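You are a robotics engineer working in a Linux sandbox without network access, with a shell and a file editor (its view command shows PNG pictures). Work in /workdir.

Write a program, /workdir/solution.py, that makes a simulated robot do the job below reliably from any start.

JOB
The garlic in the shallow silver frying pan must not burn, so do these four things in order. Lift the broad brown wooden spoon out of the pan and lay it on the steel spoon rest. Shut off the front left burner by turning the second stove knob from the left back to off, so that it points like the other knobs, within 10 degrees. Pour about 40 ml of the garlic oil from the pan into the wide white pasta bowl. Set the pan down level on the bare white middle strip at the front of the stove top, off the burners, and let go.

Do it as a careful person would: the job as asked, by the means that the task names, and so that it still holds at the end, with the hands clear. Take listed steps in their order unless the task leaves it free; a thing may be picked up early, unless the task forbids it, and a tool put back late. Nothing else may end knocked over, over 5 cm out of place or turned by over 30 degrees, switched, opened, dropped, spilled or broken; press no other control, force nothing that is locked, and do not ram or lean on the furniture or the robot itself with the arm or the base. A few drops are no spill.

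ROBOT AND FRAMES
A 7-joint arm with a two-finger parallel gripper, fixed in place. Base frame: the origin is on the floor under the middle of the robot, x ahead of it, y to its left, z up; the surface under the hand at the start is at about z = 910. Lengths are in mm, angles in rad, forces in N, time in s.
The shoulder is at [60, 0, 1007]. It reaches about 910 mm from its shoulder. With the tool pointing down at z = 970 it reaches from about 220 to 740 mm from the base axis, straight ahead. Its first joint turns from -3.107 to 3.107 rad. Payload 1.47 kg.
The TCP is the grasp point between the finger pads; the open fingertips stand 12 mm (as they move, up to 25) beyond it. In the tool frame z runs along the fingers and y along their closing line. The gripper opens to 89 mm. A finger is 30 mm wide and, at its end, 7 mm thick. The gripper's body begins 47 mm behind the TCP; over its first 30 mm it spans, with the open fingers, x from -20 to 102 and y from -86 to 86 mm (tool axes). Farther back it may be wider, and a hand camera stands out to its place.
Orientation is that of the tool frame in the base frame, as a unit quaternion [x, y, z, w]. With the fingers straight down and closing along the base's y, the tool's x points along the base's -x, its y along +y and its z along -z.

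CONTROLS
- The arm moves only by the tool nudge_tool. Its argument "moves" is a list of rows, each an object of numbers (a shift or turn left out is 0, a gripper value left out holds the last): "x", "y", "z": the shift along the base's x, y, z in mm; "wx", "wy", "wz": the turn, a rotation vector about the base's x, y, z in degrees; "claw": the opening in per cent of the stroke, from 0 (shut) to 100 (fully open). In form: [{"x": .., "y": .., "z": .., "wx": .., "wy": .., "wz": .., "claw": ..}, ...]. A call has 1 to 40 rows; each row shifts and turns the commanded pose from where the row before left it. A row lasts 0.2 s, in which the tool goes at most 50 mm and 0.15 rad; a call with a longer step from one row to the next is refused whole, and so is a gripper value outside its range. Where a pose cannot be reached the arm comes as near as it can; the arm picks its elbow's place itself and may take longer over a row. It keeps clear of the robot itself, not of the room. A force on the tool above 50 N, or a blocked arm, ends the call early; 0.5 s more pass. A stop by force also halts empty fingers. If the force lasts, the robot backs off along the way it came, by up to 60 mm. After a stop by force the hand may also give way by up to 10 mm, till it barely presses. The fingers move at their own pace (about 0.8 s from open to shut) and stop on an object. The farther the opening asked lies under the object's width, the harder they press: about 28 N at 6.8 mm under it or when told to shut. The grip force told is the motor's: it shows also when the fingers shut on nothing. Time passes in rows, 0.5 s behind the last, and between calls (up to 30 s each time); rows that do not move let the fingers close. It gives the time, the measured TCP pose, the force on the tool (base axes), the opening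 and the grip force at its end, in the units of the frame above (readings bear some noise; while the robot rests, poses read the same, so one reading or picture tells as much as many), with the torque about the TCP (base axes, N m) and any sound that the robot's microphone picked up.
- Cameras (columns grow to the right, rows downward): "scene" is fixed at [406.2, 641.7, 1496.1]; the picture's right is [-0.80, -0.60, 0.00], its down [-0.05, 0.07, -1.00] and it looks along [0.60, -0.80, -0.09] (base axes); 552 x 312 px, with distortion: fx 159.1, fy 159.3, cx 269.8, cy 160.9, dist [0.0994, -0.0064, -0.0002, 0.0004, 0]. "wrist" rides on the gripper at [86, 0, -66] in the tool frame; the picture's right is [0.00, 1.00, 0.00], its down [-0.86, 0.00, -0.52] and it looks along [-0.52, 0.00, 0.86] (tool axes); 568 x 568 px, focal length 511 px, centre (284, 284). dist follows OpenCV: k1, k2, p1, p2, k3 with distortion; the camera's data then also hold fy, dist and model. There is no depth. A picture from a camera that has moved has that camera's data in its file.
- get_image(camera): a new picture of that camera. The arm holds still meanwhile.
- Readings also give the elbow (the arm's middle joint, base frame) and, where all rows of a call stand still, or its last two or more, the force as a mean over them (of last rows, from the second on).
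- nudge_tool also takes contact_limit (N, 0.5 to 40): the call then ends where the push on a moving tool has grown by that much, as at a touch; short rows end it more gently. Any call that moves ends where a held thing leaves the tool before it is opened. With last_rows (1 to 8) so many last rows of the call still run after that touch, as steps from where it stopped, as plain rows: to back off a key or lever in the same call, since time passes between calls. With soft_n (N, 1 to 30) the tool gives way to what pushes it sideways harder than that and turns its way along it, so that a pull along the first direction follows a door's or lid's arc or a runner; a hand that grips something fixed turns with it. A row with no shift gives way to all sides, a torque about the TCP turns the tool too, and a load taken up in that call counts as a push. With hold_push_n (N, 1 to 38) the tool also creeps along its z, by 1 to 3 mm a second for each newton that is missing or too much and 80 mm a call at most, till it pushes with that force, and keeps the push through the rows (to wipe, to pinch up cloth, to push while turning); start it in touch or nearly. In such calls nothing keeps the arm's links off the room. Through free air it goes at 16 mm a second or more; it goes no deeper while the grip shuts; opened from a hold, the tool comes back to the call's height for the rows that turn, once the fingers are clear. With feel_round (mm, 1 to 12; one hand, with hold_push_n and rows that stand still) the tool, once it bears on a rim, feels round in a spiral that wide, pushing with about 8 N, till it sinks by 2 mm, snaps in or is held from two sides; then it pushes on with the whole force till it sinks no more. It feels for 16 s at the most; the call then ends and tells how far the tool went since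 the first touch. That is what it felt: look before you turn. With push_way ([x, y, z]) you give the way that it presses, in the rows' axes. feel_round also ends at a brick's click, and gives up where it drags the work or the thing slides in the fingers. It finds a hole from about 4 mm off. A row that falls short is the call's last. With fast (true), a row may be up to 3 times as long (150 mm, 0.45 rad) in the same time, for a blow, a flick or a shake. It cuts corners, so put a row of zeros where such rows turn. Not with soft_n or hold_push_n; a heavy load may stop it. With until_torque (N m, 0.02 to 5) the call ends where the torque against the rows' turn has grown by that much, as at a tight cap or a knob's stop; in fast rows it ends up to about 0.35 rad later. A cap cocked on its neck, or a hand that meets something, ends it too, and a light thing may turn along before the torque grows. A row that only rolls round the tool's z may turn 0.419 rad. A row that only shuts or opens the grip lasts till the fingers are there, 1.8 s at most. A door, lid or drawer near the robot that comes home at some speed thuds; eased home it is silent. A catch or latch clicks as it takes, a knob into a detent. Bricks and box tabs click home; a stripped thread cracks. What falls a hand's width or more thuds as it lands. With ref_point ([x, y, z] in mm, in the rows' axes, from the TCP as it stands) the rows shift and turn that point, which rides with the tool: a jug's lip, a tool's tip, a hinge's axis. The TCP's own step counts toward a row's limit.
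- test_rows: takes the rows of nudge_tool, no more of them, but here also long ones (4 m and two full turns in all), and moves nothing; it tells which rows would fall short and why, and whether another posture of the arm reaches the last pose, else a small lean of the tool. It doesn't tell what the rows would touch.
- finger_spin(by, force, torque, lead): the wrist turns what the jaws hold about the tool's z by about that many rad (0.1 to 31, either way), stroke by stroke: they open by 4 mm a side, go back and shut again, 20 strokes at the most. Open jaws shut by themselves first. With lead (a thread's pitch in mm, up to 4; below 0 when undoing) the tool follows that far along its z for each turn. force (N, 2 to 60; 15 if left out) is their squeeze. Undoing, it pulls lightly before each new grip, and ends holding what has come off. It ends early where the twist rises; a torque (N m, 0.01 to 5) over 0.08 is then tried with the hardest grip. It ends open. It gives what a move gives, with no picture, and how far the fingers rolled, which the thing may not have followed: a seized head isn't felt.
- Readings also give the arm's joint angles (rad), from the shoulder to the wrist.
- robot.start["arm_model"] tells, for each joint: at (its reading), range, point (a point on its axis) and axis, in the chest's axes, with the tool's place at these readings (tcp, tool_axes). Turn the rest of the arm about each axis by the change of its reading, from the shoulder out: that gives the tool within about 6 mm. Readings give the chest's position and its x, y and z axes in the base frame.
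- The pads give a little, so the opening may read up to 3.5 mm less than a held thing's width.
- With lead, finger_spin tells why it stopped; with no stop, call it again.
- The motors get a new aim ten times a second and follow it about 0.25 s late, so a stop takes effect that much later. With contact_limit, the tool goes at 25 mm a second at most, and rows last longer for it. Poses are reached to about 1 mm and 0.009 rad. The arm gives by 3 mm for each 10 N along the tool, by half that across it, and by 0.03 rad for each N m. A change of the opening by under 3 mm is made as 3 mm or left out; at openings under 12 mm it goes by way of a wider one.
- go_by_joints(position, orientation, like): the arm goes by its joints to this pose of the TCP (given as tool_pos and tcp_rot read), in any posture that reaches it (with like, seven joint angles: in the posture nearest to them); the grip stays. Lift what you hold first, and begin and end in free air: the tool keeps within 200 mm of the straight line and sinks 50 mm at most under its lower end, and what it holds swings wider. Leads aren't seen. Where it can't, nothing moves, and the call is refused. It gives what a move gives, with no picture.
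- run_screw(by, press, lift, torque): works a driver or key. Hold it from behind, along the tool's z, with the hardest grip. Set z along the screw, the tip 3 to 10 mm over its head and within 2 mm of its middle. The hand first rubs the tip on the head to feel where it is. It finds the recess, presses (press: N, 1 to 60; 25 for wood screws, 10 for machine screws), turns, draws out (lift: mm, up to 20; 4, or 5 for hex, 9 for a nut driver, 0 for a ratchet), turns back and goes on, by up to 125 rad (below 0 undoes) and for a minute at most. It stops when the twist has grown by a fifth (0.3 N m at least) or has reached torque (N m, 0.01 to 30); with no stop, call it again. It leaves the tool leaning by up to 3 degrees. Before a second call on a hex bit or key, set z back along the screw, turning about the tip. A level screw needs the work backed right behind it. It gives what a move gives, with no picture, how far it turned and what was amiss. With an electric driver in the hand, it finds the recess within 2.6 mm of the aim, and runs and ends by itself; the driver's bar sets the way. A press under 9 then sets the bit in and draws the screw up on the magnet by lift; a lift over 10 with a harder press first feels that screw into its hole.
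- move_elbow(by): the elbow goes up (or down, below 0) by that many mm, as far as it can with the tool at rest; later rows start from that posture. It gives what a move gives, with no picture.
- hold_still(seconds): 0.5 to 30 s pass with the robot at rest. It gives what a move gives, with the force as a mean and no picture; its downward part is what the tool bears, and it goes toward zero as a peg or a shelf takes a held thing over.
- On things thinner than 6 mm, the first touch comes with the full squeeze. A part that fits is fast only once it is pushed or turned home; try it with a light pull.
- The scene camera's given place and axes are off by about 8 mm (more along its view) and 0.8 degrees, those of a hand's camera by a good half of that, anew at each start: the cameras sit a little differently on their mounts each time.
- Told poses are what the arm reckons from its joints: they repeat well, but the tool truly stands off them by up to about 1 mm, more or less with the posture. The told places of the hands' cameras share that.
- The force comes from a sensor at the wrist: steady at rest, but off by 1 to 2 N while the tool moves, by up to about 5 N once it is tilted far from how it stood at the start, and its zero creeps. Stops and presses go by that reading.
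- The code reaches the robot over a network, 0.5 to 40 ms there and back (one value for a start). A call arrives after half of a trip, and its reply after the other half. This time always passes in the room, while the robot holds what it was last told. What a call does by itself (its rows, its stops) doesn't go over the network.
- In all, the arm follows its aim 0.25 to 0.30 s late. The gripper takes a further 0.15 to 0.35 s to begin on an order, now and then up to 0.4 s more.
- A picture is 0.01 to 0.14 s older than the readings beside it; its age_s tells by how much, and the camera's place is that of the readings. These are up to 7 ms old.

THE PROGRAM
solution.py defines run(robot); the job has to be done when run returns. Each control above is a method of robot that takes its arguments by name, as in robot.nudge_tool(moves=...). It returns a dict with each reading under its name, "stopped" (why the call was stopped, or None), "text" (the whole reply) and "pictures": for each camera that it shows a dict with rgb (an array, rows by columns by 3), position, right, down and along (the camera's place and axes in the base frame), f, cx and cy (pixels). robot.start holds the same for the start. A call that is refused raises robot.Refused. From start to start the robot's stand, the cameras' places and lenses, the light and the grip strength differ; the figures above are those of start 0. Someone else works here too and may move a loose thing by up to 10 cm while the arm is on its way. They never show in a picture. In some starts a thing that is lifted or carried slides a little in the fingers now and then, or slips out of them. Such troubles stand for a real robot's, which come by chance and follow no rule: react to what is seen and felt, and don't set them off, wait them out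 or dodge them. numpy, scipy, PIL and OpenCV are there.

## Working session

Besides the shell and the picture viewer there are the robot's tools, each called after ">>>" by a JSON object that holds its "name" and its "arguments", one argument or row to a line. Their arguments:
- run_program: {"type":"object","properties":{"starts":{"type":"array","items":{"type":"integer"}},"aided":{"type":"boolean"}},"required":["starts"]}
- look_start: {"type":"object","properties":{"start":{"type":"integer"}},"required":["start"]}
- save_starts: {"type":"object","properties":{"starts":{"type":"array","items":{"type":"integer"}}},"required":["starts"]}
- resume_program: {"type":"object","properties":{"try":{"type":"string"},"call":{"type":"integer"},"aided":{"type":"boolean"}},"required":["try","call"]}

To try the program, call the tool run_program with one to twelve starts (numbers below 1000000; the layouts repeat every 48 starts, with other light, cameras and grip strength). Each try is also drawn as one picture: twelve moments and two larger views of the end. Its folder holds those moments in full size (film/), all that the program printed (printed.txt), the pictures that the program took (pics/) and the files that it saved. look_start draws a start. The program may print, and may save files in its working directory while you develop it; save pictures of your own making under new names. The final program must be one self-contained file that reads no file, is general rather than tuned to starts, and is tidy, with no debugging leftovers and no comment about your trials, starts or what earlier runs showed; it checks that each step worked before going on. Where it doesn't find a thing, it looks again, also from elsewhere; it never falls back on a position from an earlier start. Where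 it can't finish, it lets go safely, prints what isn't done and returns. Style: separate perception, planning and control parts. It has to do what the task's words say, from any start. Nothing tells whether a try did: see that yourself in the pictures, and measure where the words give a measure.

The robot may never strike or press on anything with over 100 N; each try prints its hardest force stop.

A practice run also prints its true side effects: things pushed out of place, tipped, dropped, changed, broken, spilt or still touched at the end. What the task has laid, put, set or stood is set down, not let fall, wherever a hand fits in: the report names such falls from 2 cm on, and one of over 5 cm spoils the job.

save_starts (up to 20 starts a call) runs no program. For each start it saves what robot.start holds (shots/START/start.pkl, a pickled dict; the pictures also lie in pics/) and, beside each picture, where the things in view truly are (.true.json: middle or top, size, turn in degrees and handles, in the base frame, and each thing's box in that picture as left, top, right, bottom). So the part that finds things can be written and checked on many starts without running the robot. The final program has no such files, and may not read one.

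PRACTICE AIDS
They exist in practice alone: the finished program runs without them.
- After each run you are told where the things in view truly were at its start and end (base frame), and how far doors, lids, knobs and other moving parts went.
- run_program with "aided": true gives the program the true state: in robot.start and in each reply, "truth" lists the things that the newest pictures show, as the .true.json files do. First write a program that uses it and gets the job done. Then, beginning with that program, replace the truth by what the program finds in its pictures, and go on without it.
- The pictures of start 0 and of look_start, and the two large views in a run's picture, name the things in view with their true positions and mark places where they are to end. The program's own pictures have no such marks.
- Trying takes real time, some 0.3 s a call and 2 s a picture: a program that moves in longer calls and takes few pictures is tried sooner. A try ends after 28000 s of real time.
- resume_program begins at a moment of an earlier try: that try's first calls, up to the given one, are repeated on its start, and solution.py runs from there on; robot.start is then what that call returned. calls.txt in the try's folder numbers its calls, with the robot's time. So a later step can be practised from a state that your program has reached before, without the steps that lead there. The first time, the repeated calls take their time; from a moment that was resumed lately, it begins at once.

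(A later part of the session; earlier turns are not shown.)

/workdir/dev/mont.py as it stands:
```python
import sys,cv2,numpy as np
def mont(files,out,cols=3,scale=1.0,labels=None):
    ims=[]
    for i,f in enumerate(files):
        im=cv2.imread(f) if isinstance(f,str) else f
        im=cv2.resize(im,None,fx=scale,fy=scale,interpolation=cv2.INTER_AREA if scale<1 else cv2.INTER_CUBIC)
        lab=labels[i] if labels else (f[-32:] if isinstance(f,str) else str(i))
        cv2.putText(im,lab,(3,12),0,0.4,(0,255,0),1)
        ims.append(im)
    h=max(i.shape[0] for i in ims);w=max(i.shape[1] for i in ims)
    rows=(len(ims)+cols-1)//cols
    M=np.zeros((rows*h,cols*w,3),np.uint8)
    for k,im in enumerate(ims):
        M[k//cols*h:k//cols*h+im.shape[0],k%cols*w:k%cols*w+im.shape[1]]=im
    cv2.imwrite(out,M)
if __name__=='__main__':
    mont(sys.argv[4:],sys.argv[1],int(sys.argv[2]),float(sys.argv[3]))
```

```bash
cd /workdir/dev; cat src/c3_find.py src/c4_follow.py
```

```text
# ======================================================================== perception: finding things

def brightest_bearing(picture):
    """Azimuth of the whitest area at counter height within reach, from the scene camera's picture."""
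    azimuths = np.arange(-180.0, 180.0)
    ground = np.array([[heading(azimuth) * r for azimuth in azimuths] for r in range(380, 800, 10)]) + Z * SURFACE_Z
    local = (ground - picture["position"]) @ np.column_stack([picture[k] for k in ("right", "down", "along")])
    flat = local[..., :2] / np.maximum(local[..., 2:], 1.0)
    square = np.minimum((flat ** 2).sum(-1, keepdims=True), 5.0)
    k1, k2 = picture.get("dist", (0.0, 0.0))[:2]
    pixels = flat * (1 + k1 * square + k2 * square ** 2) * picture["f"] + [picture["cx"], picture["cy"]]
    whiteness = cv2.remap(picture["rgb"].min(2), np.clip(pixels, -9, 9999).astype(np.float32), None, cv2.INTER_LINEAR)
    whitest = (whiteness >= np.percentile(whiteness, 96)).sum(0).astype(float)
    return azimuths[gaussian_filter1d(whitest, 25, mode="wrap").argmax()]


def confirmed(views, outline, pose, least):
    """The pose if enough of the outline lies on edges there, else None."""
    share, count = support(views, outline, pose)
    return pose if share >= least and count >= len(outline.points) / 4 else None


def find_oil(views, height):
    """The middle of the largest patch of oil at this height, or None."""
    xs = np.arange(-950.0, 951.0, 10.0)
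    flat = [view.flatten(view.oil, Pose(Z * height), xs, xs) for view in views]
    shares = sum(oil * valid for oil, valid in flat) / np.maximum(sum(valid for _, valid in flat), 1)
    shares = cv2.GaussianBlur(shares, (0, 0), 5)
    row, column = np.unravel_index(shares.argmax(), shares.shape)
    return np.array([xs[column], xs[row], height]) if shares.max() > 0.3 else None


def find_stove(views):
    """The stove's frame: origin in the middle of the top's front edge, x out of the front, y to the user's right."""
    oil = find_oil(views, SURFACE_Z + GRATE_HEIGHT)
    if oil is None:
        return None
    facing_the_robot = Pose.of((0, 0, 0), np.degrees(np.arctan2(-oil[1], -oil[0])))
    under_the_pan = facing_the_robot.pinned(PAN_BURNER, search(views, PAN_RIM, Pose(oil), 80, 5).p)
    fits = [search(views, STOVE, under_the_pan, radius, step, np.arange(-70, 71, 2), PAN_BURNER)
            for radius, step in ((20, 4), (120, 10))]
    return confirmed(views, STOVE, best_of(views, STOVE, fits), 0.22)


def refine_stove(views, stove):
    stove = search(views, STOVE, stove, 130, 5, np.arange(-4, 4.1), np.array([-150.0, 0.0, 0.0]))
    return confirmed(views, STOVE, stove, 0.38)


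def find_rest(views, stove):
    """The spoon rest: origin under its curled end, x away from its dish."""
    middle = np.array([-120.0, 0.0, 0.0])
    bare = [view.without_wood() for view in views]
    rest = search(bare, REST, stove.pinned(middle, stove([-390, 0, 0])), 130, 6.5, np.arange(-40, 41, 5), middle)
    return confirmed(bare, REST, rest, 0.35)


def find_bowl(views, stove):
    """The bowl: origin in the middle of its foot."""
    return confirmed(views, BOWL, search(views, BOWL, Pose(stove(BOWL_BURNER)), 132, 6), 0.3)


def find_pan(views, stove, near=PAN_BURNER):
    """The pan, level on a grate or perhaps leaning on the strip: origin mid-bottom, x along the handle."""
    along, aside, _ = stove.inverse()(search(views, PAN_RIM, stove @ Pose(near), 126, 6).p)
    height, lean = (0.0, 4) if abs(aside) < 70 else (GRATE_HEIGHT, 0)
    rim = search(views, PAN_RIM, stove @ Pose((along, aside, height)), 24, 4)
    rim = fit(views, PAN_RIM, rim, (4, 4, lean, lean, lean, 0), (14, 9, 6, 4, 3, 2))
    bare = [view.without_wood() for view in views]
    turned = [rim @ Pose.of((0, 0, 0), turn) for turn in np.arange(-30, 111, 0.75)]
    scores = [coverage(bare, PAN_HANDLE, pose, np.zeros((1, 3)))[0] for pose in turned]
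    if max(scores) < 0.25 * len(PAN_HANDLE.points):
        return None
    pan = fit(bare, PAN, turned[np.argmax(scores)], (5, 5, 2, lean, lean, 1), (5, 3, 2))
    return confirmed(bare, PAN_RIM, pan, 0.33)


def wooden_points(views, stove):
    """The largest cluster of places over the stove that look wooden in every view that shows them."""
    grid = np.mgrid[-600:130:6, -400:401:6, 2:150:6]
    cells = np.indices(grid.shape[1:]).reshape(3, -1).T
    points = stove(grid.reshape(3, -1).T)
    votes = np.zeros(len(points), int)
    for view in views:
        pixels, _ = view.project(points)
        shown = view.shows(pixels)
        column, row = pixels[shown].round().astype(int).T
        votes[shown] = np.where(view.wood[row, column] > 0.5, votes[shown] + 1, -1)
        cells, points, votes = (part[votes >= 0] for part in (cells, points, votes))
    sure = votes >= min(3, len(views))
    filled = np.zeros(grid.shape[1:], bool)
    filled[tuple(cells[sure].T)] = True
    clusters = label(maximum_filter(filled, 7))[0][tuple(cells[sure].T)]
    return points[sure][clusters == np.bincount(clusters, minlength=1).argmax()]


def find_spoon(views, stove):
    """The spoon: origin in its middle, x towards the handle's end, z out of the side that lies up."""
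    points = wooden_points(views, stove)
    if len(points) < 40:
        return None
    middle = points.mean(0)
    along = np.linalg.svd(points - middle, full_matrices=False)[2][0]
    along *= np.sign((((points - middle) @ along) ** 3).sum())
    ends = np.percentile((points - middle) @ along, (0.3, 99.7))
    level = Pose.of(middle, Pose(R=axes(Z, along)).yaw, np.degrees(np.arcsin(along[2])))
    wooden = [view.painted(view.wood) for view in views]
    guesses = [level @ Pose.of((at, 0, 0), roll=roll) for at in ends + (150, -150) for roll in (0, 180)]
    spoon = best_fit(wooden, SPOON, guesses, (20, 10, 10, 8, 6, 6), (24, 14, 8, 5, 3))
    return confirmed(views, SPOON, fit(views, SPOON, spoon, (2, 2, 2, 3, 1, 1), (3, 2, 2)), 0.3)


def knob_frame(stove, place, angle=0.0):
    """A knob's frame: z along its axis, x towards its mark, which is so far anticlockwise from straight up."""
    out = stove.R[:, 0]
    return Pose(place, axes(out, spin(out, angle) @ Z))


def knob_angle(knob):
    """How far the knob's bar is turned anticlockwise from upright, which is off."""
    return (np.degrees(np.arctan2(-knob.R[2, 1], knob.R[2, 0])) + 12) % 180 - 12


def find_second_knob(views, stove):
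    """The place of the second knob from the left, if the panel's left end and the pair of knobs there show."""
    if not any(view.shows(view.project(stove([0, -335, PANEL_Z]))[0]) for view in views):
        return None
    ys, zs = np.arange(-370.0, 100.0, 3.0), PANEL_Z + np.arange(-15.0, 16.0, 3.0)
    shifts = np.stack(np.meshgrid([0.0], ys, zs), -1)[:, 0] @ stove.R.T
    scores = coverage(views, KNOB_SKIRT, knob_frame(stove, stove.p), shifts.reshape(-1, 3)).reshape(len(ys), -1)
    places = stove.p + shifts[(scores == maximum_filter(scores, 21)) & (scores > 0.55 * scores.max())]
    return places[1] if len(places) > 1 and 80 < np.linalg.norm(places[1] - places[0]) < 125 else None


def find_knob(views, stove, place):
    knob = search(views, KNOB_SKIRT, knob_frame(stove, place), 21, 3)
    stripes = np.stack(np.meshgrid(np.arange(7.0, 16.0), [-3.2, 0.0, 3.2], [23.0]), -1)[:, :, 0]

    def marked(pose):
        left, middle, right = sum(view.read(view.smooth, view.project(pose(stripes))[0]).mean(2) for view in views)
        return np.mean(middle - np.maximum(left, right))

    knob = max((knob @ Pose.of((0, 0, out), turn) for turn in range(0, 360, 3) for out in (-4, 0, 4)), key=marked)
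    return confirmed(views, KNOB, fit(views, KNOB, knob, (4, 4, 4, 0, 0, 8), (6, 4, 3, 2, 2)), 0.4)


# ======================================================================== perception: following and measuring

def spoon_still_at(view, spoon):
    return confirmed([view], SPOON, fit([view], SPOON, spoon, (3, 3, 2, 2, 1, 1)), 0.4)


def spoon_near(views, spoon):
    spoon = search(views, SPOON, spoon, 40, 5, np.arange(-12, 13, 3))
    return confirmed(views, SPOON, fit(views, SPOON, spoon, (8, 3, 8, 5, 3, 1), (12, 8, 5, 3, 2, 2)), 0.4)


def spoon_sag(view, gripped):
    """By how much at least the held spoon's tip hangs lower than it was gripped. Only its handle shows."""
    guesses = [gripped @ Pose.of((0, 0, 0), pitch=droop).pinned(SPOON_GRIP_AT, SPOON_GRIP_AT - (2, 0, lower))
               for droop in (0, 6, 12, 18, 26) for lower in (1, 12)]
    spoon = best_fit([view], SPOON, guesses, (1, 1, 5, 1, 3, 1), (12, 8, 5, 3, 2), SPOON_GRIP_AT)
    if confirmed([view], SPOON, spoon, 0.55) is None:
        return 0.0
    return max(0.0, -gripped.inverse()(spoon(SPOON_TIP))[2] - 18)


def rest_still_at(view, rest):
    bare = [view.without_wood()]
    guesses = [rest @ Pose((along, aside, 0)) for along in (-4, 0, 4) for aside in (-4, 0, 4)]
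    return confirmed(bare, REST, best_fit(bare, REST, guesses, (2, 2, 1, 0, 0, 1), (5, 3, 2)), 0.3)


def knob_still_at(views, knob):
    return confirmed(views, KNOB, fit(views, KNOB, knob, (4, 4, 4, 0, 0, 6), (9, 6, 4, 3, 2, 2)), 0.4)


def pan_still_at(views, pan):
    """The standing pan as it shows from beside its handle."""
    pan = fit(views, PAN_FROM_THE_SIDE, pan, (2, 2, 1.5, 0, 0, 0.7), pivot=PAN_GRIP_AT)
    return confirmed(views, PAN_FROM_THE_SIDE, pan, 0.42)


def pan_in_hand(view, seated, slid):
    """The held pan, and how far it has slid from where a fresh grip seats it."""
    def slide(pose):
        return seated.inverse()(pose(PAN_GRIP_AT))[0] - PAN_GRIP_AT[0]

    guesses = [seated @ Pose((slid + more) * PAN_SLIDE_WAY + aside * Y)
               for more in range(-16, 9, 4) for aside in (-6, 0, 6)]
    fits = [fit([view], PAN_FROM_THE_SIDE, guess, (3, 3, 2, 1, 1.5, 1), (14, 9, 6, 4, 3, 2), PAN_GRIP_AT)
            for guess in guesses]
    pan = max(fits, key=lambda pose: support([view], PAN_FROM_THE_SIDE, pose)[0] - 0.01 * abs(slide(pose) - slid))
    if confirmed([view], PAN_FROM_THE_SIDE, pan, 0.45) is None:
        return seated @ Pose(slid * PAN_SLIDE_WAY), slid
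    return pan, slide(pan)


def oil_in_bowl(view, guesses):
    """Millilitres in the bowl, by how high the pool stands on the far wall, or by how much floor a patch covers."""
    bowl = best_fit([view], BOWL, guesses, (6, 6, 6, 1, 1, 0), (10, 6, 4, 3, 2, 2), Z * BOWL_HEIGHT)
    sight = (bowl.p - view.camera.p) @ bowl.R
    spokes = np.array([heading(np.degrees(np.arctan2(sight[1], sight[0])) + turn) for turn in range(-60, 61, 3)])

    def sampled(image, radii, heights):
        return view.read(image, view.project(bowl(spokes[:, None] * radii[:, None] + Z * heights[:, None]))[0])

    radii = np.sqrt(np.linspace(200, 2000, 20))
    covered = sampled(view.oil, radii, np.full(len(radii), BOWL_FLOOR)).mean()
    heights = np.arange(2.0, 22.0, 0.05)
    red, _, blue = np.median(sampled(view.smooth, 41.5 + 0.95 * heights, heights), axis=0).T
    if blue[:30].mean() / red[:30].mean() > 0.8 * blue[-60:].mean() / red[-60:].mean():
        return FLOOR_ML * covered
    edge = 60 + gaussian_filter1d(blue, 5, order=1)[60:].argmax()
    pale_meniscus = blue[edge - 20] > 0.3 * blue[-60:].mean()
    return max(POOL_ML_PER_MM * (heights[edge] - BOWL_FLOOR - MENISCUS * pale_meniscus), FLOOR_ML * covered)
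```

```bash
cd /workdir/dev; cat src/d_plan.py src/e_arm.py
```

```text
# ======================================================================== planning: where to look from

# A look, in the stove's frame: target, the camera's yaw, rise and distance from it, the way of the picture's foot.
SURVEY_LOOKS = (((-200, 110, 40), 0, 84, 440, 10), ((-360, 25, 20), 5, 66, 430, 15),
                ((-120, -90, 70), -15, 62, 370, 10), ((-140, -140, 60), 50, 78, 420, 45),
                ((-120, -70, 80), 110, 62, 340, 70))
REST_LOOKS = (((-330, 30, 30), 12, 66, 400, 12), ((-340, 10, 30), -12, 64, 400, 5))
KNOB_LOOKS = (((2, -170, PANEL_Z), -15, 32, 390, 90),)
STRIP_LOOKS = (((-60, 20, 50), -55, 56, 430, 40), ((-50, 30, 50), -35, 78, 430, 40))
PAN_LOOKS = (((-200, 90, 40), -50, 62, 430, 50), ((-130, -140, 60), -20, 78, 400, 50),
             ((-130, -140, 60), -25, 55, 400, 40))
SCAN_OFFSETS = (0, 28, -28, -56, 56, 84, 112, 14, -84, -112)


def look_pose(target, yaw, rise, distance, foot_yaw):
    away = heading(yaw, rise)
    camera = Pose(target + distance * away, axes(-away, np.cross(away, heading(foot_yaw))))
    return camera @ CAMERA_MOUNT.inverse()


def scan_pose(azimuth):
    return look_pose(heading(azimuth) * 580 + Z * (SURFACE_Z + 40), azimuth + 180, 80, 480, azimuth + 180)


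def stove_looks(stove, looks, elsewhere=False):
    """Tool poses for these looks, or for the same targets from other places."""
    aside, lower = (14, 6) if elsewhere else (0, 0)
    return [look_pose(stove(target), stove.yaw + yaw + aside, rise - lower, distance, stove.yaw + foot_yaw)
            for target, yaw, rise, distance, foot_yaw in looks]


def posture(pose, work):
    """Joint angles to stay near: the arm turned towards the wrist, the rest as suits the kind of work."""
    wrist = pose(-Z * (0 if work == "look" else 270))
    facing = np.arctan2(wrist[1], wrist[0])
    return {"look": [facing, -0.6, 0.0, 1.5, 0.0, 0.9, 0.0],
            "spoon": [facing + 1.0, -0.6, -1.2, 2.2, -0.4, 0.8, -0.2],
            "knob": [facing, 0.0, 0.0, 2.2, -1.6, 1.4, 0.0],
            "pan": [facing - 0.6, -0.3, 0.4, 2.6, -1.6, 1.4, 1.2]}[work]


# ======================================================================== planning: grips and ways

def upright(pose):
    return Pose.of(pose.p, pose.yaw, pose.pitch)


def spoon_grasp(spoon, depth):
    """Pinch of the handle's edges, slanted from behind, with the fingers' lowest corner so deep under it."""
    tool = Pose(R=axes(-heading(0, 34), Z))
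    return upright(spoon) @ tool.pinned(FINGER_CORNER, SPOON_GRIP_AT - depth * Z)


def spoon_looks(spoon):
    """Tool poses that show the spoon from straight over its handle and from either side."""
    over = spoon_grasp(spoon, -150)
    return [spoon_grasp(spoon, -83)] + [over.turned(spoon.R[:, 0], side, spoon.p) for side in (-18, 18)]


def swung_clear(spoon, pan):
    """The spoon, swung on the pan's rim till the fingers have room between its handle and the pan's."""
    along, aside, height = pan.inverse()(spoon(SPOON_GRIP_AT))
    if not (135 < along < 360 and abs(aside) < 44 and height > PAN_LIP[2]):
        return spoon
    return spoon.turned(Z, np.copysign(np.degrees((52 - abs(aside)) / SPOON_GRIP_AT[0]), aside))


def clearance(tool, obstacles):
    """How far the hand stays from these points on its way straight down to this pose."""
    local = tool.inverse()(np.concatenate([obstacles - Z * drop for drop in range(0, 200, 8)]))
    return min(np.linalg.norm(np.maximum(np.abs(local - middle) - half, 0), axis=1).min() for middle, half in HAND_BOXES)


def grasp_from_above(spoon, stove, obstacles):
    """The upright pinch of a fallen spoon's handle that leaves the hand room, near the blade if it can; or None."""
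    offsets = obstacles[:, None] - spoon(SPOON.points)
    if ((np.linalg.norm(offsets[..., :2], axis=2) < 6) & (offsets[..., 2] > 20)).any():
        return None
    obstacles = np.vstack([obstacles, stove(BACK_POTS)])
    grasps = []
    for along in range(15, 136, 10):
        place = spoon([along, 0, 0])
        place[2] = max(place[2] - 18, stove.p[2] + 1)
        grasps.append(Pose(R=axes(-Z, -heading(spoon.yaw))).pinned(FINGER_CORNER * Z, place))
    grasp = max(grasps, key=lambda tool: min(clearance(tool, obstacles), 15))
    return grasp if clearance(grasp, obstacles) > 4 else None


def leaning_in(pan):
    """Spoon pose with the blade in the pan's middle and the handle on the rim, beside the pan's handle."""
    return Pose.of(pan.p, pan.yaw + 17) @ Pose.of((128, 0, 51), pitch=17)


def lies_in_pan(spoon, pan):
    blade = pan.inverse()(spoon(SPOON_BLADE))
    return np.linalg.norm(blade[:2]) < 100 and blade[2] > 0 and spoon.pitch > 8


def over_rest(rest, past_curl, height, pitch):
    """Spoon pose with its tip so far past the rest's curl and so high, on a line to the dish's middle."""
    attitude = Pose.of((0, 0, 0), rest.yaw + 5, pitch)
    aside = np.tan(np.radians(5)) * (-REST_DISH[0] - past_curl)
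    return attitude.pinned(SPOON_TIP, rest([-past_curl, aside, height]))


def lies_on_rest(spoon, rest):
    along, aside, height = rest.inverse()(spoon(SPOON_BLADE)) - REST_DISH
    return -35 < along < 70 and abs(aside) < 32 and height < 45 and abs(wrapped(spoon.yaw - rest.yaw)) < 20


def knob_grasp(knob, back=0.0):
    """Fingers along the knob's axis, on either side of its bar, or so far short of that."""
    out = knob.R[:, 2]
    return Pose(knob.p + out * (31 + back), axes(-out, spin(out, knob_angle(knob)) @ Z))


def pan_grasp(pan, roll=32.4):
    """Hook grip from the side: one finger under the handle, the other on it, farther out."""
    z = heading(104.5, -3.8)
    return pan @ Pose(PAN_GRIP_AT - 7 * z, spin(z, roll) @ axes(z, -X))


def pan_entry(pan, back=0.0):
    """The hand rolled back so that the open fingers pass the handle, or so far short of that."""
    return pan_grasp(pan, 20.4).shifted(3 * Z) @ Pose(-back * Z)


def pan_seated(tool, jaw_width):
    """Where the hook grip holds the pan: the farther the handle pries the jaws apart, the more the pan tips."""
    hanging = Pose.of((0, 0, 0), -1, 0.75 * (jaw_width - 41)).pinned(PAN_GRIP_AT, PAN_GRIP_AT)
    return tool @ pan_grasp(Pose()).inverse() @ hanging


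def way_down(stove, spot):
    """Pan poses from above a spot down to it. On the strip the rim has to slip under the bowl's brim."""
    out, right = stove.R[:, 0], stove.R[:, 1]
    if spot.p[2] > stove.p[2] + GRATE_HEIGHT / 2:
        return [spot.shifted(Z * height + out * ahead) for height, ahead in ((65, 12), (30, 4), (15, 0), (5, 0))]
    return [spot.shifted(Z * height - right * aside).turned(out, -lean)
            for height, aside, lean in ((62, 54, 0), (34, 54, 5), (19, 50, 5), (17, 30, 5), (10, 9, 4), (5, 0, 0))]


def strip_spot(stove):
    return Pose.of(stove(STRIP_SPOT), stove.yaw + 31)


def stands_on_strip(pan, stove):
    along, aside, height = stove.inverse()(pan.p) - STRIP_SPOT
    return abs(along) < 20 and abs(aside) < 14 and abs(height) < 7 and pan.lean < 3


def gauge_pose(stove, bowl):
    """Level pan pose beside the bowl, from which the hand's camera sees into the bowl."""
    return Pose.of(bowl.p + stove.R @ [10, -285, 51], stove.yaw + 35)


def pour_pose(stove, bowl, tilt, height=22.0, aside=0.0, back=0.0):
    """Pan pose with its lip so high over the bowl's brim, over its middle or off it by so much."""
    yaw = stove.yaw + 12
    lip = bowl.p + Z * (BOWL_HEIGHT + height) - stove.R[:, 1] * aside - heading(yaw) * back
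    return Pose.of((0, 0, 0), yaw, tilt).pinned(PAN_LIP, lip)


def way_to_pour(stove, bowl):
    """Pan poses from beside the bowl to a tilt over it at which nothing flows yet."""
    return [Pose.of(bowl.p + stove.R @ [39, -238, 86], stove.yaw + 20),
            pour_pose(stove, bowl, 18, 61, 60, 25), pour_pose(stove, bowl, 26, 31)]


def next_tilt(steepest, poured):
    """Tilt for the next pour, from the steepest tilt so far and what it gave. The first one errs on the short side."""
    if steepest is None:
        return 36.8
    kept = np.interp(steepest, POUR_TILTS, POUR_KEPT)
    missing = WANTED_ML - poured if poured > 6 else 0.6 * WANTED_ML
    return float(np.interp(missing - kept, -POUR_KEPT, POUR_TILTS))


# ======================================================================== control

class Arm:
    """Smooth moves of the tool, or of a thing that it holds."""

    ROW_SECONDS = 0.2
    MOST_ROWS = 39

    def __init__(self, robot):
        self.robot = robot
        self.note(robot.start)

    def note(self, reply):
        self.pose = Pose(reply["tool_pos"], Rotation.from_quat(reply["tcp_rot"]).as_matrix())
        self.width = reply["gripper_width"]
        self.force = np.array(reply["ft_force"])
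        self.time = reply["t"]
        return reply.get("stopped")

    def nudge(self, rows, **limits):
        try:
            return self.note(self.robot.nudge_tool(moves=rows, **limits))
        except self.robot.Refused as refusal:
            raise Trouble(f"a move was refused: {refusal}") from refusal

    @staticmethod
    def heed(stopped):
        """Give up the step if a move ended because the arm met or lost something."""
        if stopped and any(sign in stopped for sign in ("force", "blocked", "left the tool")):
            raise Trouble(stopped)

    def wait(self, seconds):
        self.note(self.robot.hold_still(seconds=seconds))

    def jaws(self, width):
        self.nudge([{"claw": self.per_cent(width)}])

    @staticmethod
    def per_cent(width):
        return float(np.clip(100 * width / JAW_STROKE, 0, 100))

    def jump(self, pose, work):
        """Go up, across into the posture for this kind of work, and down. Joint moves stray, so they stay high."""
        def raised(place):
            return place.shifted(max(0.0, TRANSIT_Z - place.p[2]) * Z)

        if self.pose.p[2] < TRANSIT_Z - 25:
            self.move(raised(self.pose), slack=25)
        above = raised(pose)
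        for _ in range(2):
            try:
                self.heed(self.note(self.robot.go_by_joints(
                    position=above.p.tolist(), orientation=Rotation.from_matrix(above.R).as_quat().tolist(),
                    like=[float(angle) for angle in posture(pose, work)])))
                break
            except self.robot.Refused:
                self.move(above, slack=np.inf)
        if pose.p[2] < TRANSIT_Z:
            required(bool(np.dot(self.pose.gap_to(above), (1, 2)) < 25), "the arm does not reach its goal")
            self.move(pose, slack=np.inf)

    def sample(self, path, hold, speed, turn_rate, ramp):
        """Tool poses, one a row, along the path of the held frame, speeding up and slowing down."""
        grip = hold.inverse()
        path = [self.pose @ hold] + list(path)
        spans = []
        for a, b in zip(path, path[1:]):
            shift, turn = a.gap_to(b)
            spans.append(max(shift / speed, (a @ grip).gap_to(b @ grip)[0] / speed, turn / turn_rate, 1e-3))
        marks = np.r_[0, np.cumsum(spans)]
        for count in itertools.count(1):
            times = (np.arange(count) + 0.5) * self.ROW_SECONDS
            pace = np.minimum(1, np.minimum(times, times[::-1]) / ramp) * self.ROW_SECONDS
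            if pace.sum() >= marks[-1]:
                break
        places = np.interp(np.cumsum(pace) * marks[-1] / pace.sum(), marks, np.arange(len(path)))
        legs = np.minimum(places.astype(int), len(spans) - 1)
        return [path[leg].towards(path[leg + 1], place - leg) @ grip for leg, place in zip(legs, places)], legs

    def attempt(self, path, hold=Pose(), speed=220.0, turn_rate=38.0, ramp=0.3, width=None, **limits):
        """Follow the path once. Gives why it stopped early, if it did, and the part still to go."""
        path = list(path)
        while path:
            poses, legs = self.sample(path, hold, speed, turn_rate, ramp)
            remainder = []
            while len(poses) > self.MOST_ROWS:
                cut = min(len(poses) - 8, self.MOST_ROWS - 5)
                path, remainder = path[:legs[cut]] + [poses[cut] @ hold], path[legs[cut]:] + remainder
                poses, legs = self.sample(path, hold, speed, turn_rate, ramp)
            rows = [dict(zip(("x", "y", "z", "wx", "wy", "wz"), np.r_[a.step_to(b)].tolist()))
                    for a, b in zip([self.pose] + poses, poses)]
            if width is not None:
                rows[0]["claw"] = self.per_cent(width)
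            stopped = self.nudge(rows + [{"x": 0.0}], **limits)
            if stopped:
                reached = np.argmin([np.dot(self.pose.gap_to(pose), (1, 3)) for pose in poses])
                return stopped, path[legs[reached]:] + remainder
            path = remainder
        return None, []

    def move(self, *path, hold=Pose(), slack=8.0, **manner):
        """Follow the path to within the slack of its end, unless the tool meets or loses something."""
        goal = path[-1] @ hold.inverse()
        for _ in range(3):
            stopped, path = self.attempt(path, hold, **manner)
            self.heed(stopped)
            if np.dot(self.pose.gap_to(goal), (1, 2)) < slack:
                return
            path = path or [goal @ hold]
        raise Trouble("the arm does not reach its goal")

    def feel(self, pose, newtons, **manner):
        """Move slowly towards the pose. Tells whether the tool touched something on the way."""
        stopped, _ = self.attempt([pose], speed=22.0, ramp=0.1, contact_limit=newtons, **manner)
        return bool(stopped) and ("force" in stopped or "blocked" in stopped)


class Lookout:
    """Carries the wrist camera about and finds things with it."""

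    def __init__(self, robot, arm):
        self.robot, self.arm = robot, arm
        self.seat = Pose()
        self.stove = None
        self.views = []

    def see(self):
        return View(self.robot.get_image(camera="wrist")["pictures"]["wrist"], self.arm.pose, self.arm.width, self.seat)

    def visit(self, poses, work=None):
        """A view from each pose. With a kind of work, the arm takes its posture on the way to the first."""
        views = []
        for pose in poses:
            if work and not views:
                self.arm.jump(pose, work)
            else:
                self.arm.move(pose, slack=np.inf)
            views.append(self.see())
        return views

    def survey(self):
        """Find the stove, look it over, and learn from these views how the camera sits on the hand."""
        bearing = brightest_bearing(self.robot.start["pictures"]["scene"])
        scans = []
        for offset in SCAN_OFFSETS:
            scans += self.visit([scan_pose(bearing + offset)], "look")
            rough = find_stove(scans) if len(scans) > 1 else None
            if rough is not None and self.look_over(rough, scans[-2:]):
                return
        raise Trouble("the stove was not found")

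    def look_over(self, rough, scans):
        """Tells whether the stove is there. If it stands well off the rough place, it is looked over once more."""
        for _ in range(2):
            views = scans + self.visit(stove_looks(rough, SURVEY_LOOKS))
            seat = camera_seat(views)
            views = [View(view.picture, view.tool, view.jaw_width, seat) for view in views]
            stove = refine_stove(views, rough)
            if stove is None:
                break
            if stove.gap_to(rough)[0] < 50:
                self.seat, self.stove, self.views = seat, stove, views[len(scans):]
                return True
            rough = stove
        return False

    def find(self, name, finder, looks, work):
        """Find a thing in the views at hand, else in new ones from these looks, else from other places."""
        found = finder(self.views, self.stove) if self.views else None
        for elsewhere in (False, True):
            if found is None:
                self.views = self.visit(stove_looks(self.stove, looks, elsewhere), work)
                found = finder(self.views, self.stove)
        if found is None:
            raise Trouble(f"the {name} was not found")
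        return found

    def forget(self):
        """Drop the views at hand, as things may have changed since."""
        self.views = []
```

```bash
cd /workdir/dev; cat src/f_job.py; cat tail_log.py
```

```text
# ======================================================================== the job

class Work:
    """Something done with the arm and its camera."""

    def __init__(self, arm, lookout):
        self.arm, self.lookout = arm, lookout

    @property
    def stove(self):
        return self.lookout.stove


class SpoonWork(Work):
    """Takes the spoon by the end of its handle and slides it in low over the rest, under any pot's handle."""

    held = None
    sag = 0.0

    def lay_on_rest(self):
        looks = REST_LOOKS + SURVEY_LOOKS
        spoon = self.lookout.find("spoon", find_spoon, looks, "look")
        rest = self.lookout.find("spoon rest", find_rest, looks, "look")
        if not lies_on_rest(spoon, rest):
            pan = self.lookout.find("pan", find_pan, looks, "look")
            if not lies_in_pan(spoon, pan):
                spoon = self.fetch(spoon, pan, self.lookout.find("bowl", find_bowl, looks, "look"))
            self.pick_up(spoon, pan)
            rest = self.bring_over(rest)
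            spoon = self.put_down(over_rest(rest, 264, 32, 3), 23)
            view = self.lookout.visit(stove_looks(self.stove, REST_LOOKS[:1]))
            spoon = required(spoon_near(view, spoon), "the spoon is not where it was laid")
            required(bool(lies_on_rest(spoon, rest)), "the spoon is not on its rest")
        return "the spoon lies on its rest"

    def fetch(self, spoon, pan, bowl):
        """Lay a spoon that has fallen back into the pan, where its handle stands free. Gives where it lies."""
        arm, obstacles = self.arm, np.vstack([pan(PAN.points), bowl(BOWL.points)])
        grasp = required(grasp_from_above(spoon, self.stove, obstacles), "the spoon lies where the hand has no room")
        arm.jump(Pose(self.stove([0, 0, 310]), grasp.R), "look")
        arm.move(grasp.shifted(130 * Z), width=32)
        arm.move(grasp.shifted(25 * Z), speed=120)
        arm.feel(grasp, 4)
        self.pinch(spoon)
        goal, aloft = leaning_in(pan), self.stove.p[2] + 150
        self.carry(upright(spoon).shifted((aloft - spoon.p[2]) * Z), speed=120)
        self.carry(goal.shifted((aloft - goal.p[2]) * Z))
        return self.put_down(goal.shifted(20 * Z), 35)

    def pick_up(self, spoon, pan):
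        """Lift the spoon out of the pan. If it slides or slips out on the way up, grip it anew."""
        arm = self.arm
        required(bool(abs(wrapped(spoon.yaw - self.stove.yaw)) < 110), "the spoon's handle points out of reach")
        arm.jump(spoon_grasp(spoon, -190), "spoon")
        for _ in range(4):
            spoon = self.grip(spoon, pan)
            grasp = arm.pose
            with contextlib.suppress(Trouble):
                self.carry(upright(spoon).shifted(70 * Z), speed=90)
                if self.sag < 12:
                    return
                arm.feel(grasp, 2.5)
            self.held = None
            arm.jaws(32)
            spoon = required(spoon_near(self.lookout.visit(spoon_looks(spoon)), spoon), "the spoon has fallen aside")
        raise Trouble("the spoon does not stay in the fingers")

    def grip(self, spoon, pan):
        """Come down on the handle's end, make room beside it if need be, and pinch it. Gives the spoon's pose."""
        arm = self.arm
        arm.move(spoon_grasp(spoon, -83), width=32)
        spoon = required(spoon_still_at(self.lookout.see(), spoon), "the spoon has been moved")
        arm.move(spoon_grasp(spoon, -7))
        clear = swung_clear(spoon, pan)
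        if clear is not spoon:
            arm.feel(spoon_grasp(spoon, 7), 3)
            arm.move(arm.pose.turned(Z, wrapped(clear.yaw - spoon.yaw), spoon.p), speed=50)
        arm.feel(spoon_grasp(clear, 22), 4)
        self.pinch(clear)
        return clear

    def pinch(self, spoon):
        self.arm.jaws(0)
        self.held, self.sag = self.arm.pose.inverse() @ spoon, 0.0
        required(self.holding(), "the fingers missed the spoon")

    def holding(self):
        return self.held is not None and 12 < self.arm.width < 28

    def carry(self, *path, **manner):
        """Move the spoon along a path, higher by as much as its tip sags, then look at it. Gives that view."""
        arm = self.arm
        hold = arm.pose.inverse() @ upright(arm.pose @ self.held)
        arm.move(*(pose.shifted(self.sag * Z) for pose in path), hold=hold, **manner)
        required(self.holding(), "the spoon has slipped out")
        view = self.lookout.see()
        self.sag = max(self.sag, spoon_sag(view, arm.pose @ self.held))
        return view

    def bring_over(self, rest):
        """Bring the spoon over the rest, which may have been moved meanwhile. Gives where the rest is."""
        for _ in range(3):
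            way = [over_rest(rest, *stop) for stop in ((-15, 90, 17), (40, 84, 14), (130, 70, 11), (264, 55, 7))]
            self.carry(way[0], speed=140, turn_rate=30)
            if rest_still_at(self.carry(*way[1:], speed=140, turn_rate=25), rest) is not None:
                return rest
            self.carry(*way[2::-1], way[0].shifted(120 * Z), speed=140, turn_rate=25)
            self.lookout.forget()
            former, rest = rest, self.lookout.find("spoon rest", find_rest, REST_LOOKS, None)
            self.carry(over_rest(rest, -15, 210, 17), speed=140, turn_rate=30)
            if former.gap_to(rest)[0] < 8:
                self.carry(*way, speed=140, turn_rate=25)
                return rest
        raise Trouble("the spoon rest does not stay in its place")

    def put_down(self, above, reach):
        """Lower the spoon from this pose till it touches, let go and back off. Gives where it should lie."""
        arm = self.arm
        self.carry(above, speed=60)
        arm.feel(arm.pose.shifted(-(reach + self.sag) * Z), 2.5)
        spoon, self.held = arm.pose @ self.held, None
        self.withdraw()
        return spoon

    def withdraw(self):
        arm = self.arm
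        arm.jaws(max(42, arm.width))
        back = arm.pose @ Pose((20, 0, -85))
        arm.move(back, speed=120, slack=np.inf)
        arm.move(back.shifted(60 * Z + 40 * self.stove.R[:, 0]), width=JAW_STROKE, slack=np.inf)

    def recover(self):
        """Free the hand: a spoon that is still held goes down on what is under it."""
        if self.holding():
            spoon = upright(self.arm.pose @ self.held)
            self.put_down(Pose.of(spoon.p, spoon.yaw), spoon.p[2] - self.stove.p[2])
        elif self.arm.pose.p[2] < self.stove.p[2] + 220:
            self.withdraw()
        self.held = None


class KnobWork(Work):
    """Turns the knob clockwise against its stop."""

    def shut_off(self):
        place = self.lookout.find("second knob", find_second_knob, KNOB_LOOKS, "knob")
        views = self.lookout.visit([look_pose(place, self.stove.yaw, 14, 232, self.stove.yaw + 90)])
        knob = required(find_knob(views, self.stove, place), "the knob does not show")
        if abs(knob_angle(knob)) > 6:
            self.arm.move(knob_grasp(knob, 55), width=27)
            knob = required(knob_still_at(views + [self.lookout.see()], knob), "the knob does not show")
            self.turn(knob)
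            knob = required(find_knob([self.lookout.see()], self.stove, knob.p), "the knob does not show")
        self.recover()
        required(bool(abs(knob_angle(knob)) <= 6), "the knob is not at off")
        return f"the knob points {knob_angle(knob):.0f} degrees from off"

    def turn(self, knob):
        arm, grasp, out = self.arm, knob_grasp(knob), knob.R[:, 2]
        arm.move(knob_grasp(knob, 24))
        arm.feel(grasp, 5)
        required(bool(arm.pose.gap_to(grasp)[0] < 6), "the fingers do not get round the knob")
        arm.jaws(0)
        required(5 < arm.width < 15, "the fingers missed the knob's bar")
        arm.attempt([arm.pose.turned(out, -knob_angle(knob) - 6)], turn_rate=30, until_torque=0.4)
        arm.jaws(32)
        arm.move(arm.pose.shifted(90 * out))

    def recover(self):
        """Open, back off from the panel and rise over the stove top."""
        arm, out = self.arm, self.stove.R[:, 0]
        ahead, _, height = self.stove.inverse()(arm.pose.p)
        if ahead < 100 and height < 0:
            arm.jaws(max(32, arm.width))
            arm.move(arm.pose.shifted((120 - ahead) * out), slack=np.inf)
        if arm.pose.p[2] < TRANSIT_Z - 25:
            arm.move(arm.pose.shifted((TRANSIT_Z - arm.pose.p[2]) * Z + 20 * out), width=JAW_STROKE, slack=np.inf)


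class PanWork(Work):
    """Holds the pan in a hook grip, pours in portions, looking into the bowl between them, and sets it down."""

    GENTLY = dict(speed=70, turn_rate=12, ramp=0.7)
    held = origin = bowl = steepest = None
    slid = 0.0
    on_strip = False

    def pour(self):
        self.pick_up()
        poured = self.gauge()
        for _ in range(6):
            if poured > WANTED_ML - 4:
                return f"the bowl holds about {poured:.0f} ml"
            self.tip(next_tilt(self.steepest, poured))
            poured = self.gauge()
        raise Trouble(f"the bowl holds only about {poured:.0f} ml")

    def set_on_strip(self):
        if not self.stands():
            self.pick_up()
            self.on_strip = True
            self.put_down(strip_spot(self.stove))
            required(self.stands(), "the pan does not stand level between the grates")
        return "the pan stands on the strip"

    def stands(self):
        return self.on_strip and not self.holding() and bool(stands_on_strip(self.find(), self.stove))

    def find(self):
        if self.on_strip:
            return self.lookout.find("pan", functools.partial(find_pan, near=STRIP_SPOT), STRIP_LOOKS, None)
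        self.bowl = self.lookout.find("bowl", find_bowl, PAN_LOOKS, "pan")
        return self.lookout.find("pan", find_pan, PAN_LOOKS, "pan")

    def pick_up(self):
        """Lift the pan unless it is held. If it slides far on the way up, set it back and grip it anew."""
        if not self.holding():
            self.lift()
            if self.arm.width > 47:
                self.put_down(self.origin)
                self.lift()

    def lift(self):
        arm, lookout, pan = self.arm, self.lookout, self.find()
        lookout.forget()
        arm.jump(pan_entry(pan, 130).shifted(30 * Z), "pan")
        arm.jaws(53)
        views = [lookout.see()]
        required(pan_still_at(views, pan), "the pan has been moved")
        arm.move(pan_entry(pan, 50), speed=80)
        pan = required(pan_still_at(views + [lookout.see()], pan), "the pan has been moved")
        required(not arm.feel(pan_entry(pan), 5), "the fingers do not pass the pan's handle")
        arm.move(pan_grasp(pan), turn_rate=15)
        arm.jaws(0)
        self.held, self.origin, self.slid = arm.pose.inverse() @ pan, pan, 0.0
        required(self.holding(), "the fingers missed the pan's handle")
        way = way_down(self.stove, pan)[::-1]
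        self.carry(*way[:2], speed=15, turn_rate=6)
        self.carry(*way[2:], **self.GENTLY)

    def holding(self):
        return self.held is not None and 20 < self.arm.width < 75

    def carry(self, *path, **manner):
        """Move the pan along a path, then see how it sits in the hand. Gives that view."""
        arm = self.arm
        if path:
            arm.move(*path, hold=self.held, **manner)
        required(self.holding(), "the pan has slipped out")
        view = self.lookout.see()
        pan, self.slid = pan_in_hand(view, pan_seated(arm.pose, arm.width), self.slid)
        self.held = arm.pose.inverse() @ pan
        return view

    def gauge(self):
        """Hold the pan level beside the bowl, which may have been moved, and read how much oil is in the bowl."""
        for aside in (0, 0, 20, 40):
            place = gauge_pose(self.stove, self.bowl).shifted(-aside * self.stove.R[:, 1])
            view = self.carry(place, **self.GENTLY)
            bowl = find_bowl([view], self.stove)
            if bowl is not None and bowl.gap_to(self.bowl)[0] < 20:
                return oil_in_bowl(view, (bowl, self.bowl))
            self.bowl = bowl or self.bowl
        raise Trouble("the bowl does not show")

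    def tip(self, tilt):
        """Tilt the pan over the bowl, let the oil run, and bring the pan back. It goes back at once if it slides."""
        arm, way = self.arm, way_to_pour(self.stove, self.bowl)
        self.carry(*way, **self.GENTLY)
        for short in (5, 1.5):
            self.carry(pour_pose(self.stove, self.bowl, tilt - short), speed=30, turn_rate=6)
        width = arm.width
        arm.move(pour_pose(self.stove, self.bowl, tilt), hold=self.held, speed=30, turn_rate=5)
        for _ in range(5):
            if arm.width > width + 0.8:
                break
            arm.wait(0.5)
        self.carry()
        self.steepest = max(self.steepest or 0.0, (arm.pose @ self.held).pitch)
        self.carry(way[-1], speed=70, turn_rate=15)
        self.carry(*way[-2::-1], **self.GENTLY)

    def put_down(self, spot):
        """Lower the pan till the stove bears it, let go and back off."""
        arm, way = self.arm, way_down(self.stove, spot)
        self.carry(*way[:2], **self.GENTLY)
        self.carry(*way[2:-1], speed=25, turn_rate=6)
        hanging = arm.force[2]
        self.carry(way[-1], speed=25, turn_rate=6)
        touched = arm.feel(spot.shifted(-14 * Z) @ self.held.inverse(), 3)
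        required(touched or bool(arm.force[2] > hanging + 3), "the pan finds nothing to stand on")
        self.release(Pose.of((arm.pose @ self.held).p, spot.yaw))

    def release(self, pan):
        arm, width = self.arm, self.arm.width
        self.held = None
        for more in (3.5, 7, 12):
            arm.jaws(width + more)
        arm.move(pan_entry(pan), width=max(55, arm.width), speed=20, turn_rate=12, slack=np.inf)
        self.withdraw()

    def withdraw(self):
        arm = self.arm
        arm.move(arm.pose @ Pose(-75 * Z), speed=60, slack=np.inf)
        arm.move(arm.pose.shifted(220 * Z), width=JAW_STROKE, slack=np.inf)

    def recover(self):
        """Bring a held pan level and clear of the grates; take an empty hand away from the handle."""
        if self.holding():
            pan = self.arm.pose @ self.held
            if pan.pitch > 10:
                self.carry(*way_to_pour(self.stove, self.bowl)[::-1], **self.GENTLY)
            elif pan.p[2] < self.stove.p[2] + 55:
                self.carry(*way_down(self.stove, Pose.of(pan.p * [1, 1, 0] + self.stove.p * Z, pan.yaw))[-2::-1],
                           speed=25, turn_rate=6)
        elif self.arm.pose.p[2] < self.stove.p[2] + 200:
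            self.held = None
            self.arm.jaws(60)
            self.withdraw()

    def give_up(self):
        """Put a pan that is still held back where it was taken from."""
        if self.holding():
            self.put_down(self.origin)


def persist(work, step, tries=3, until=np.inf):
    """Try a step till it has worked, the tries are used up or the time has come. Tells whether it worked."""
    for _ in range(tries):
        try:
            print("Done:", step())
            return True
        except Trouble as trouble:
            print("Trouble:", trouble)
            with contextlib.suppress(Trouble):
                work.recover()
        finally:
            work.lookout.forget()
        if work.arm.time > until:
            break
    return False


def run(robot):
    arm = Arm(robot)
    lookout = Lookout(robot, arm)
    laid = shut = poured = placed = False
    try:
        lookout.survey()
        spoon, knob, pan = (kind(arm, lookout) for kind in (SpoonWork, KnobWork, PanWork))
        laid = persist(spoon, spoon.lay_on_rest, until=BURNER_FIRST_AFTER)
        shut = persist(knob, knob.shut_off, tries=2)
        if not shut:
            lookout.survey()
            shut = persist(knob, knob.shut_off)
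        laid = laid or persist(spoon, spoon.lay_on_rest, tries=2)
        if laid and shut:
            poured = persist(pan, pan.pour, tries=4)
            placed = persist(pan, pan.set_on_strip)
            pan.give_up()
    except Trouble as trouble:
        print("Trouble:", trouble)
    for done, step in ((laid, "laying the spoon on its rest"), (shut, "shutting off the burner"),
                       (poured, "pouring the oil"), (placed, "setting the pan on the strip")):
        if not done:
            print("Not done:", step)
import pickle,sys
_rec=[]; _log=[]; _last={}
def _L(*a): _log.append('%.1f '%_last.get('t',0)+' '.join(str(x) for x in a))
_note=Arm.note
def note(s,r):
    _last.update(r); st=_note(s,r); _last.setdefault('Q',[]).append(r['joint angles'])
    _last.setdefault('C',[]).append((r['t'],s.pose.p,s.pose.R,r['ft_force'],r['moment'],r['gripper_width'],len(_rec),r['joint angles'],_last.pop('J',0)))
    if st: _L('STOP',st[:70],np.round(s.force,1))
    if r.get('sound') or 'hear' in r.get('text','') or 'sound' in r.get('text',''): _L('SOUND',[l for l in r['text'].splitlines() if 'sound' in l or 'hear' in l])
    return st
Arm.note=note
_see=Lookout.see
def see(s):
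    v=_see(s); f=sys._getframe(1); tag=f.f_code.co_name+'<'+f.f_back.f_code.co_name
    _rec.append(dict(tag=tag,pic=v.picture,tool=(v.tool.p,v.tool.R),w=v.jaw_width,t=s.arm.time,seat=(s.seat.p,s.seat.R),truth=_last.get('truth',[]),F=_last['ft_force'],M=_last['moment'])); return v
Lookout.see=see
_conf=confirmed
def confirmed(views,outline,pose,least):
    r=_conf(views,outline,pose,least); sh,n=support(views,outline,pose); name=[k for k,v in globals().items() if v is outline][0]
    _L('#%d'%(len(_rec)-1),sys._getframe(1).f_code.co_name,name,'%.2f/%.2f'%(sh,least),n,'OK' if r else 'NO',np.round(pose.p,1),'%.1f %.1f %.1f'%(pose.yaw,pose.pitch,pose.lean),'w',_last['gripper_width'],'fz',_last['ft_force'][2]); return r
def _wrap(n):
    f=globals()[n]
    def g(*a,**k):
        r=f(*a,**k); _L(n,np.round(r,1),[x for x in a if isinstance(x,float)]); return r
    globals()[n]=g
for n in ('oil_in_bowl','next_tilt','brightest_bearing','spoon_sag'): _wrap(n)
_run=run
def run(robot):
    orig=robot.go_by_joints
    class RB:
        Refused=robot.Refused; start=robot.start
        def __getattr__(s,n): return getattr(robot,n)
        def go_by_joints(s,**k):
            try: r=orig(**k); _last['J']=1; return r
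            except robot.Refused as e: _L('REFUSED',str(e)[:100]); raise
    try: _run(RB())
    finally:
        Q=np.array(_last['Q']); _L('joints',Q.min(0).round(1),Q.max(0).round(1))
        pickle.dump(_last['C'],open('calls.pkl','wb')); pickle.dump(_rec,open('rec.pkl','wb')); open('log.txt','w').write('\n'.join(_log)+'\n')
```

```bash
cd /workdir/dev; cat t74.py; cat h.py; cat t67.py; cat t68.py
```

```text
from h import *
ims=[]
for n in ('058_start119','058_start118','058_start117','063_start115','061_start128'):
    R=Run(n); C=pickle.load(open(R.dir+'/calls.pkl','rb')); print(n); S=lay(n)['stove']
    idx=[i for i,v in enumerate(R.v) if v.tag=='carry<put_down' and v.jaw_width>28.5][:3]
    for i in [idx[0]-1]+idx:
        v=R.v[i]; t=v.T['frying pan']; seat=pan_seated(v.tool,v.jaw_width); T=t_pan(v)
        print('  #',i,v.r['t'],'w',v.jaw_width,'true pan',S.inverse()(T.p),'yaw',t['yaw'],'tilt',t['tilt'],'seated yaw %.1f'%seat.yaw,S.inverse()(seat.p),'F',v.r['F'],v.r['M'],'bowl',v.T['pasta bowl']['centre'],'age',v.picture.get('age_s'))
        if n[-3:] in('119','118'): ims.append(cv2.resize(overlay(v,[],gain=True),(320,320)))
cv2.imwrite('/tmp/a.png',np.vstack([np.hstack(ims[:4]),np.hstack(ims[4:8])]))
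import sys,glob,pickle,time,os; sys.path.insert(0,'/workdir/dev')
from mont import mont
for f in sorted(glob.glob('/workdir/dev/src/*.py')): exec(compile(open(f).read(),f,'exec'))
np.set_printoptions(precision=1,suppress=True,linewidth=200)
class Run:
    def __init__(s,name,recal=False):
        s.name=name; s.dir=glob.glob(f'/workdir/runs/{name}*')[0]; s.rec=pickle.load(open(s.dir+'/rec.pkl','rb')); s.v=[]
        if 'seat' in s.rec[-1] and not recal: pickle.dump(s.rec[-1]['seat'],open(s.dir+'/seat.pkl','wb'))
        if recal or not os.path.exists(s.dir+'/seat.pkl'):
            seat=camera_seat([View(r['pic'],Pose(*r['tool']),r['w'],Pose()) for r in s.rec if r['tag'][:4] in('scan','surv') or r['tag'].endswith('survey')]); pickle.dump((seat.p,seat.R),open(s.dir+'/seat.pkl','wb'))
        s.seat=Pose(*pickle.load(open(s.dir+'/seat.pkl','rb'))); known={}
        for r in s.rec:
            v=View(r['pic'],Pose(*r['tool']),r['w'],s.seat); v.tag=r['tag']; v.r=r; known.update({t['name']:t for t in r.get('truth',[])}); v.T=dict(known); s.v.append(v)
    def get(s,*tags): return [v for v in s.v if any(v.tag.startswith(t) for t in tags)]
def t_stove(v): return Pose.of(np.array(v.T['stove middle strip']['top'])+[0,128,0],90)
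def t_pan(v):
    t=v.T['frying pan']; c=np.array(t['centre']); h=np.array(t['handles'][0])-c
    return Pose.of(c,t['yaw'],0 if t['tilt']==0 else np.degrees(np.arcsin(h[2]/np.linalg.norm(h)))-10.9).pinned(np.array([101.5,0,44]),c)
def t_spoon(v):
    t=v.T['wooden spoon']; return Pose.of(t['centre'],t['yaw'],t['tilt'])@Pose((0,-4.5,0))
def t_rest(v):
    t=v.T['spoon rest']; return Pose.of(np.array(t['centre'])*[1,1,0]+Z*914+heading(t['yaw']+180)*122,t['yaw']+180)
def t_bowl(v): return Pose(np.array(v.T['pasta bowl']['centre'])*[1,1,0]+Z*934)
def overlay(v,pts,s=1,crop=None,col=(255,255,0),px=None,gain=False):
    im=v.rgb[...,::-1]
    if gain: im=(255*np.sqrt(im/255)).astype(np.uint8)
    im=cv2.resize(im,None,fx=s,fy=s,interpolation=cv2.INTER_CUBIC)
    for P,c in ([(v.project(p)[0],col) for p in pts]+list(px or [])):
        for p in (P+0.5)*s:
            if np.abs(p).max()<5000: cv2.circle(im,(int(p[0]),int(p[1])),1 if s>1 else 0,c,-1)
    if crop: im=im[crop[1]*s:crop[3]*s,crop[0]*s:crop[2]*s]
    return im
OLD=['044_start5','045_start2','045_start3','045_start7','045_start8','045_start9','045_start1']; NEW=[f'046_start{n}' for n in range(12,17)]
LAY=[(281,-435),(281,-535),(331,-435),(381,-485),(331,-485)]
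def lay(name):
    n=int(name.split('start')[1]); o=np.r_[LAY[n%48%5],914.0]
    c=o+[127,6,0]; pan=Pose.of((0,0,0),152).pinned(np.array([101.5,0,0]),c).shifted(20*Z)
    return dict(stove=Pose.of(o+[0,128,0],90),pan=pan,bowl=Pose(o+[-219,-34,20]),rest=Pose.of(o+[-29,-276,0]+heading(89)*122,89))
def reseat(V,seat):
    for v in V: v.camera=v.told@seat
from h import *
for d in sorted(glob.glob('/workdir/runs/'+sys.argv[1]+'*')):
    L=open(d+'/log.txt').read().splitlines(); out=[]; last=None
    for l in L:
        w=l.split()
        if len(w)>3 and w[2]=='pan_in_hand':
            out.append('%.0f'%float(w[-3])+('!' if 'NO' in l else ''))
        elif len(w)>1 and w[1]=='oil_in_bowl': out.append('[%s]'%w[2])
        elif len(w)>1 and w[1]=='next_tilt': out.append('<%s>'%w[2])
    k=[l.split()[0] for l in L if 'torque grew' in l]
    print(d[-12:],'off@',k,' '.join(out))
from h import *
for d in sorted(glob.glob('/workdir/runs/'+sys.argv[1]+'*')):
    R=Run(os.path.basename(d)); out=[]
    for l in open(d+'/log.txt').read().splitlines():
        w=l.split()
        if len(w)>3 and w[2]=='pan_in_hand':
            v=R.v[int(w[1][1:])]; T=t_pan(v); a=l.split('[')[1].split(']'); p=Pose.of([float(x) for x in a[0].split()],*[float(x) for x in a[1].split()[:2]])
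            out.append(np.r_[p(PAN_LIP)-T(PAN_LIP),p.pitch-T.pitch,float(w[4][:4])*100,(v.tool@pan_grasp(Pose()).inverse()).inverse()(T(PAN_GRIP_AT))-PAN_GRIP_AT])
    o=np.array(out); print(d[-12:],'err mean',o[:,:5].mean(0),'absmax',np.abs(o[:,:4]).max(0),'minsup',o[:,4].min(),'slide',o[0,5:],o[1,5:],o[-1,5:])
```

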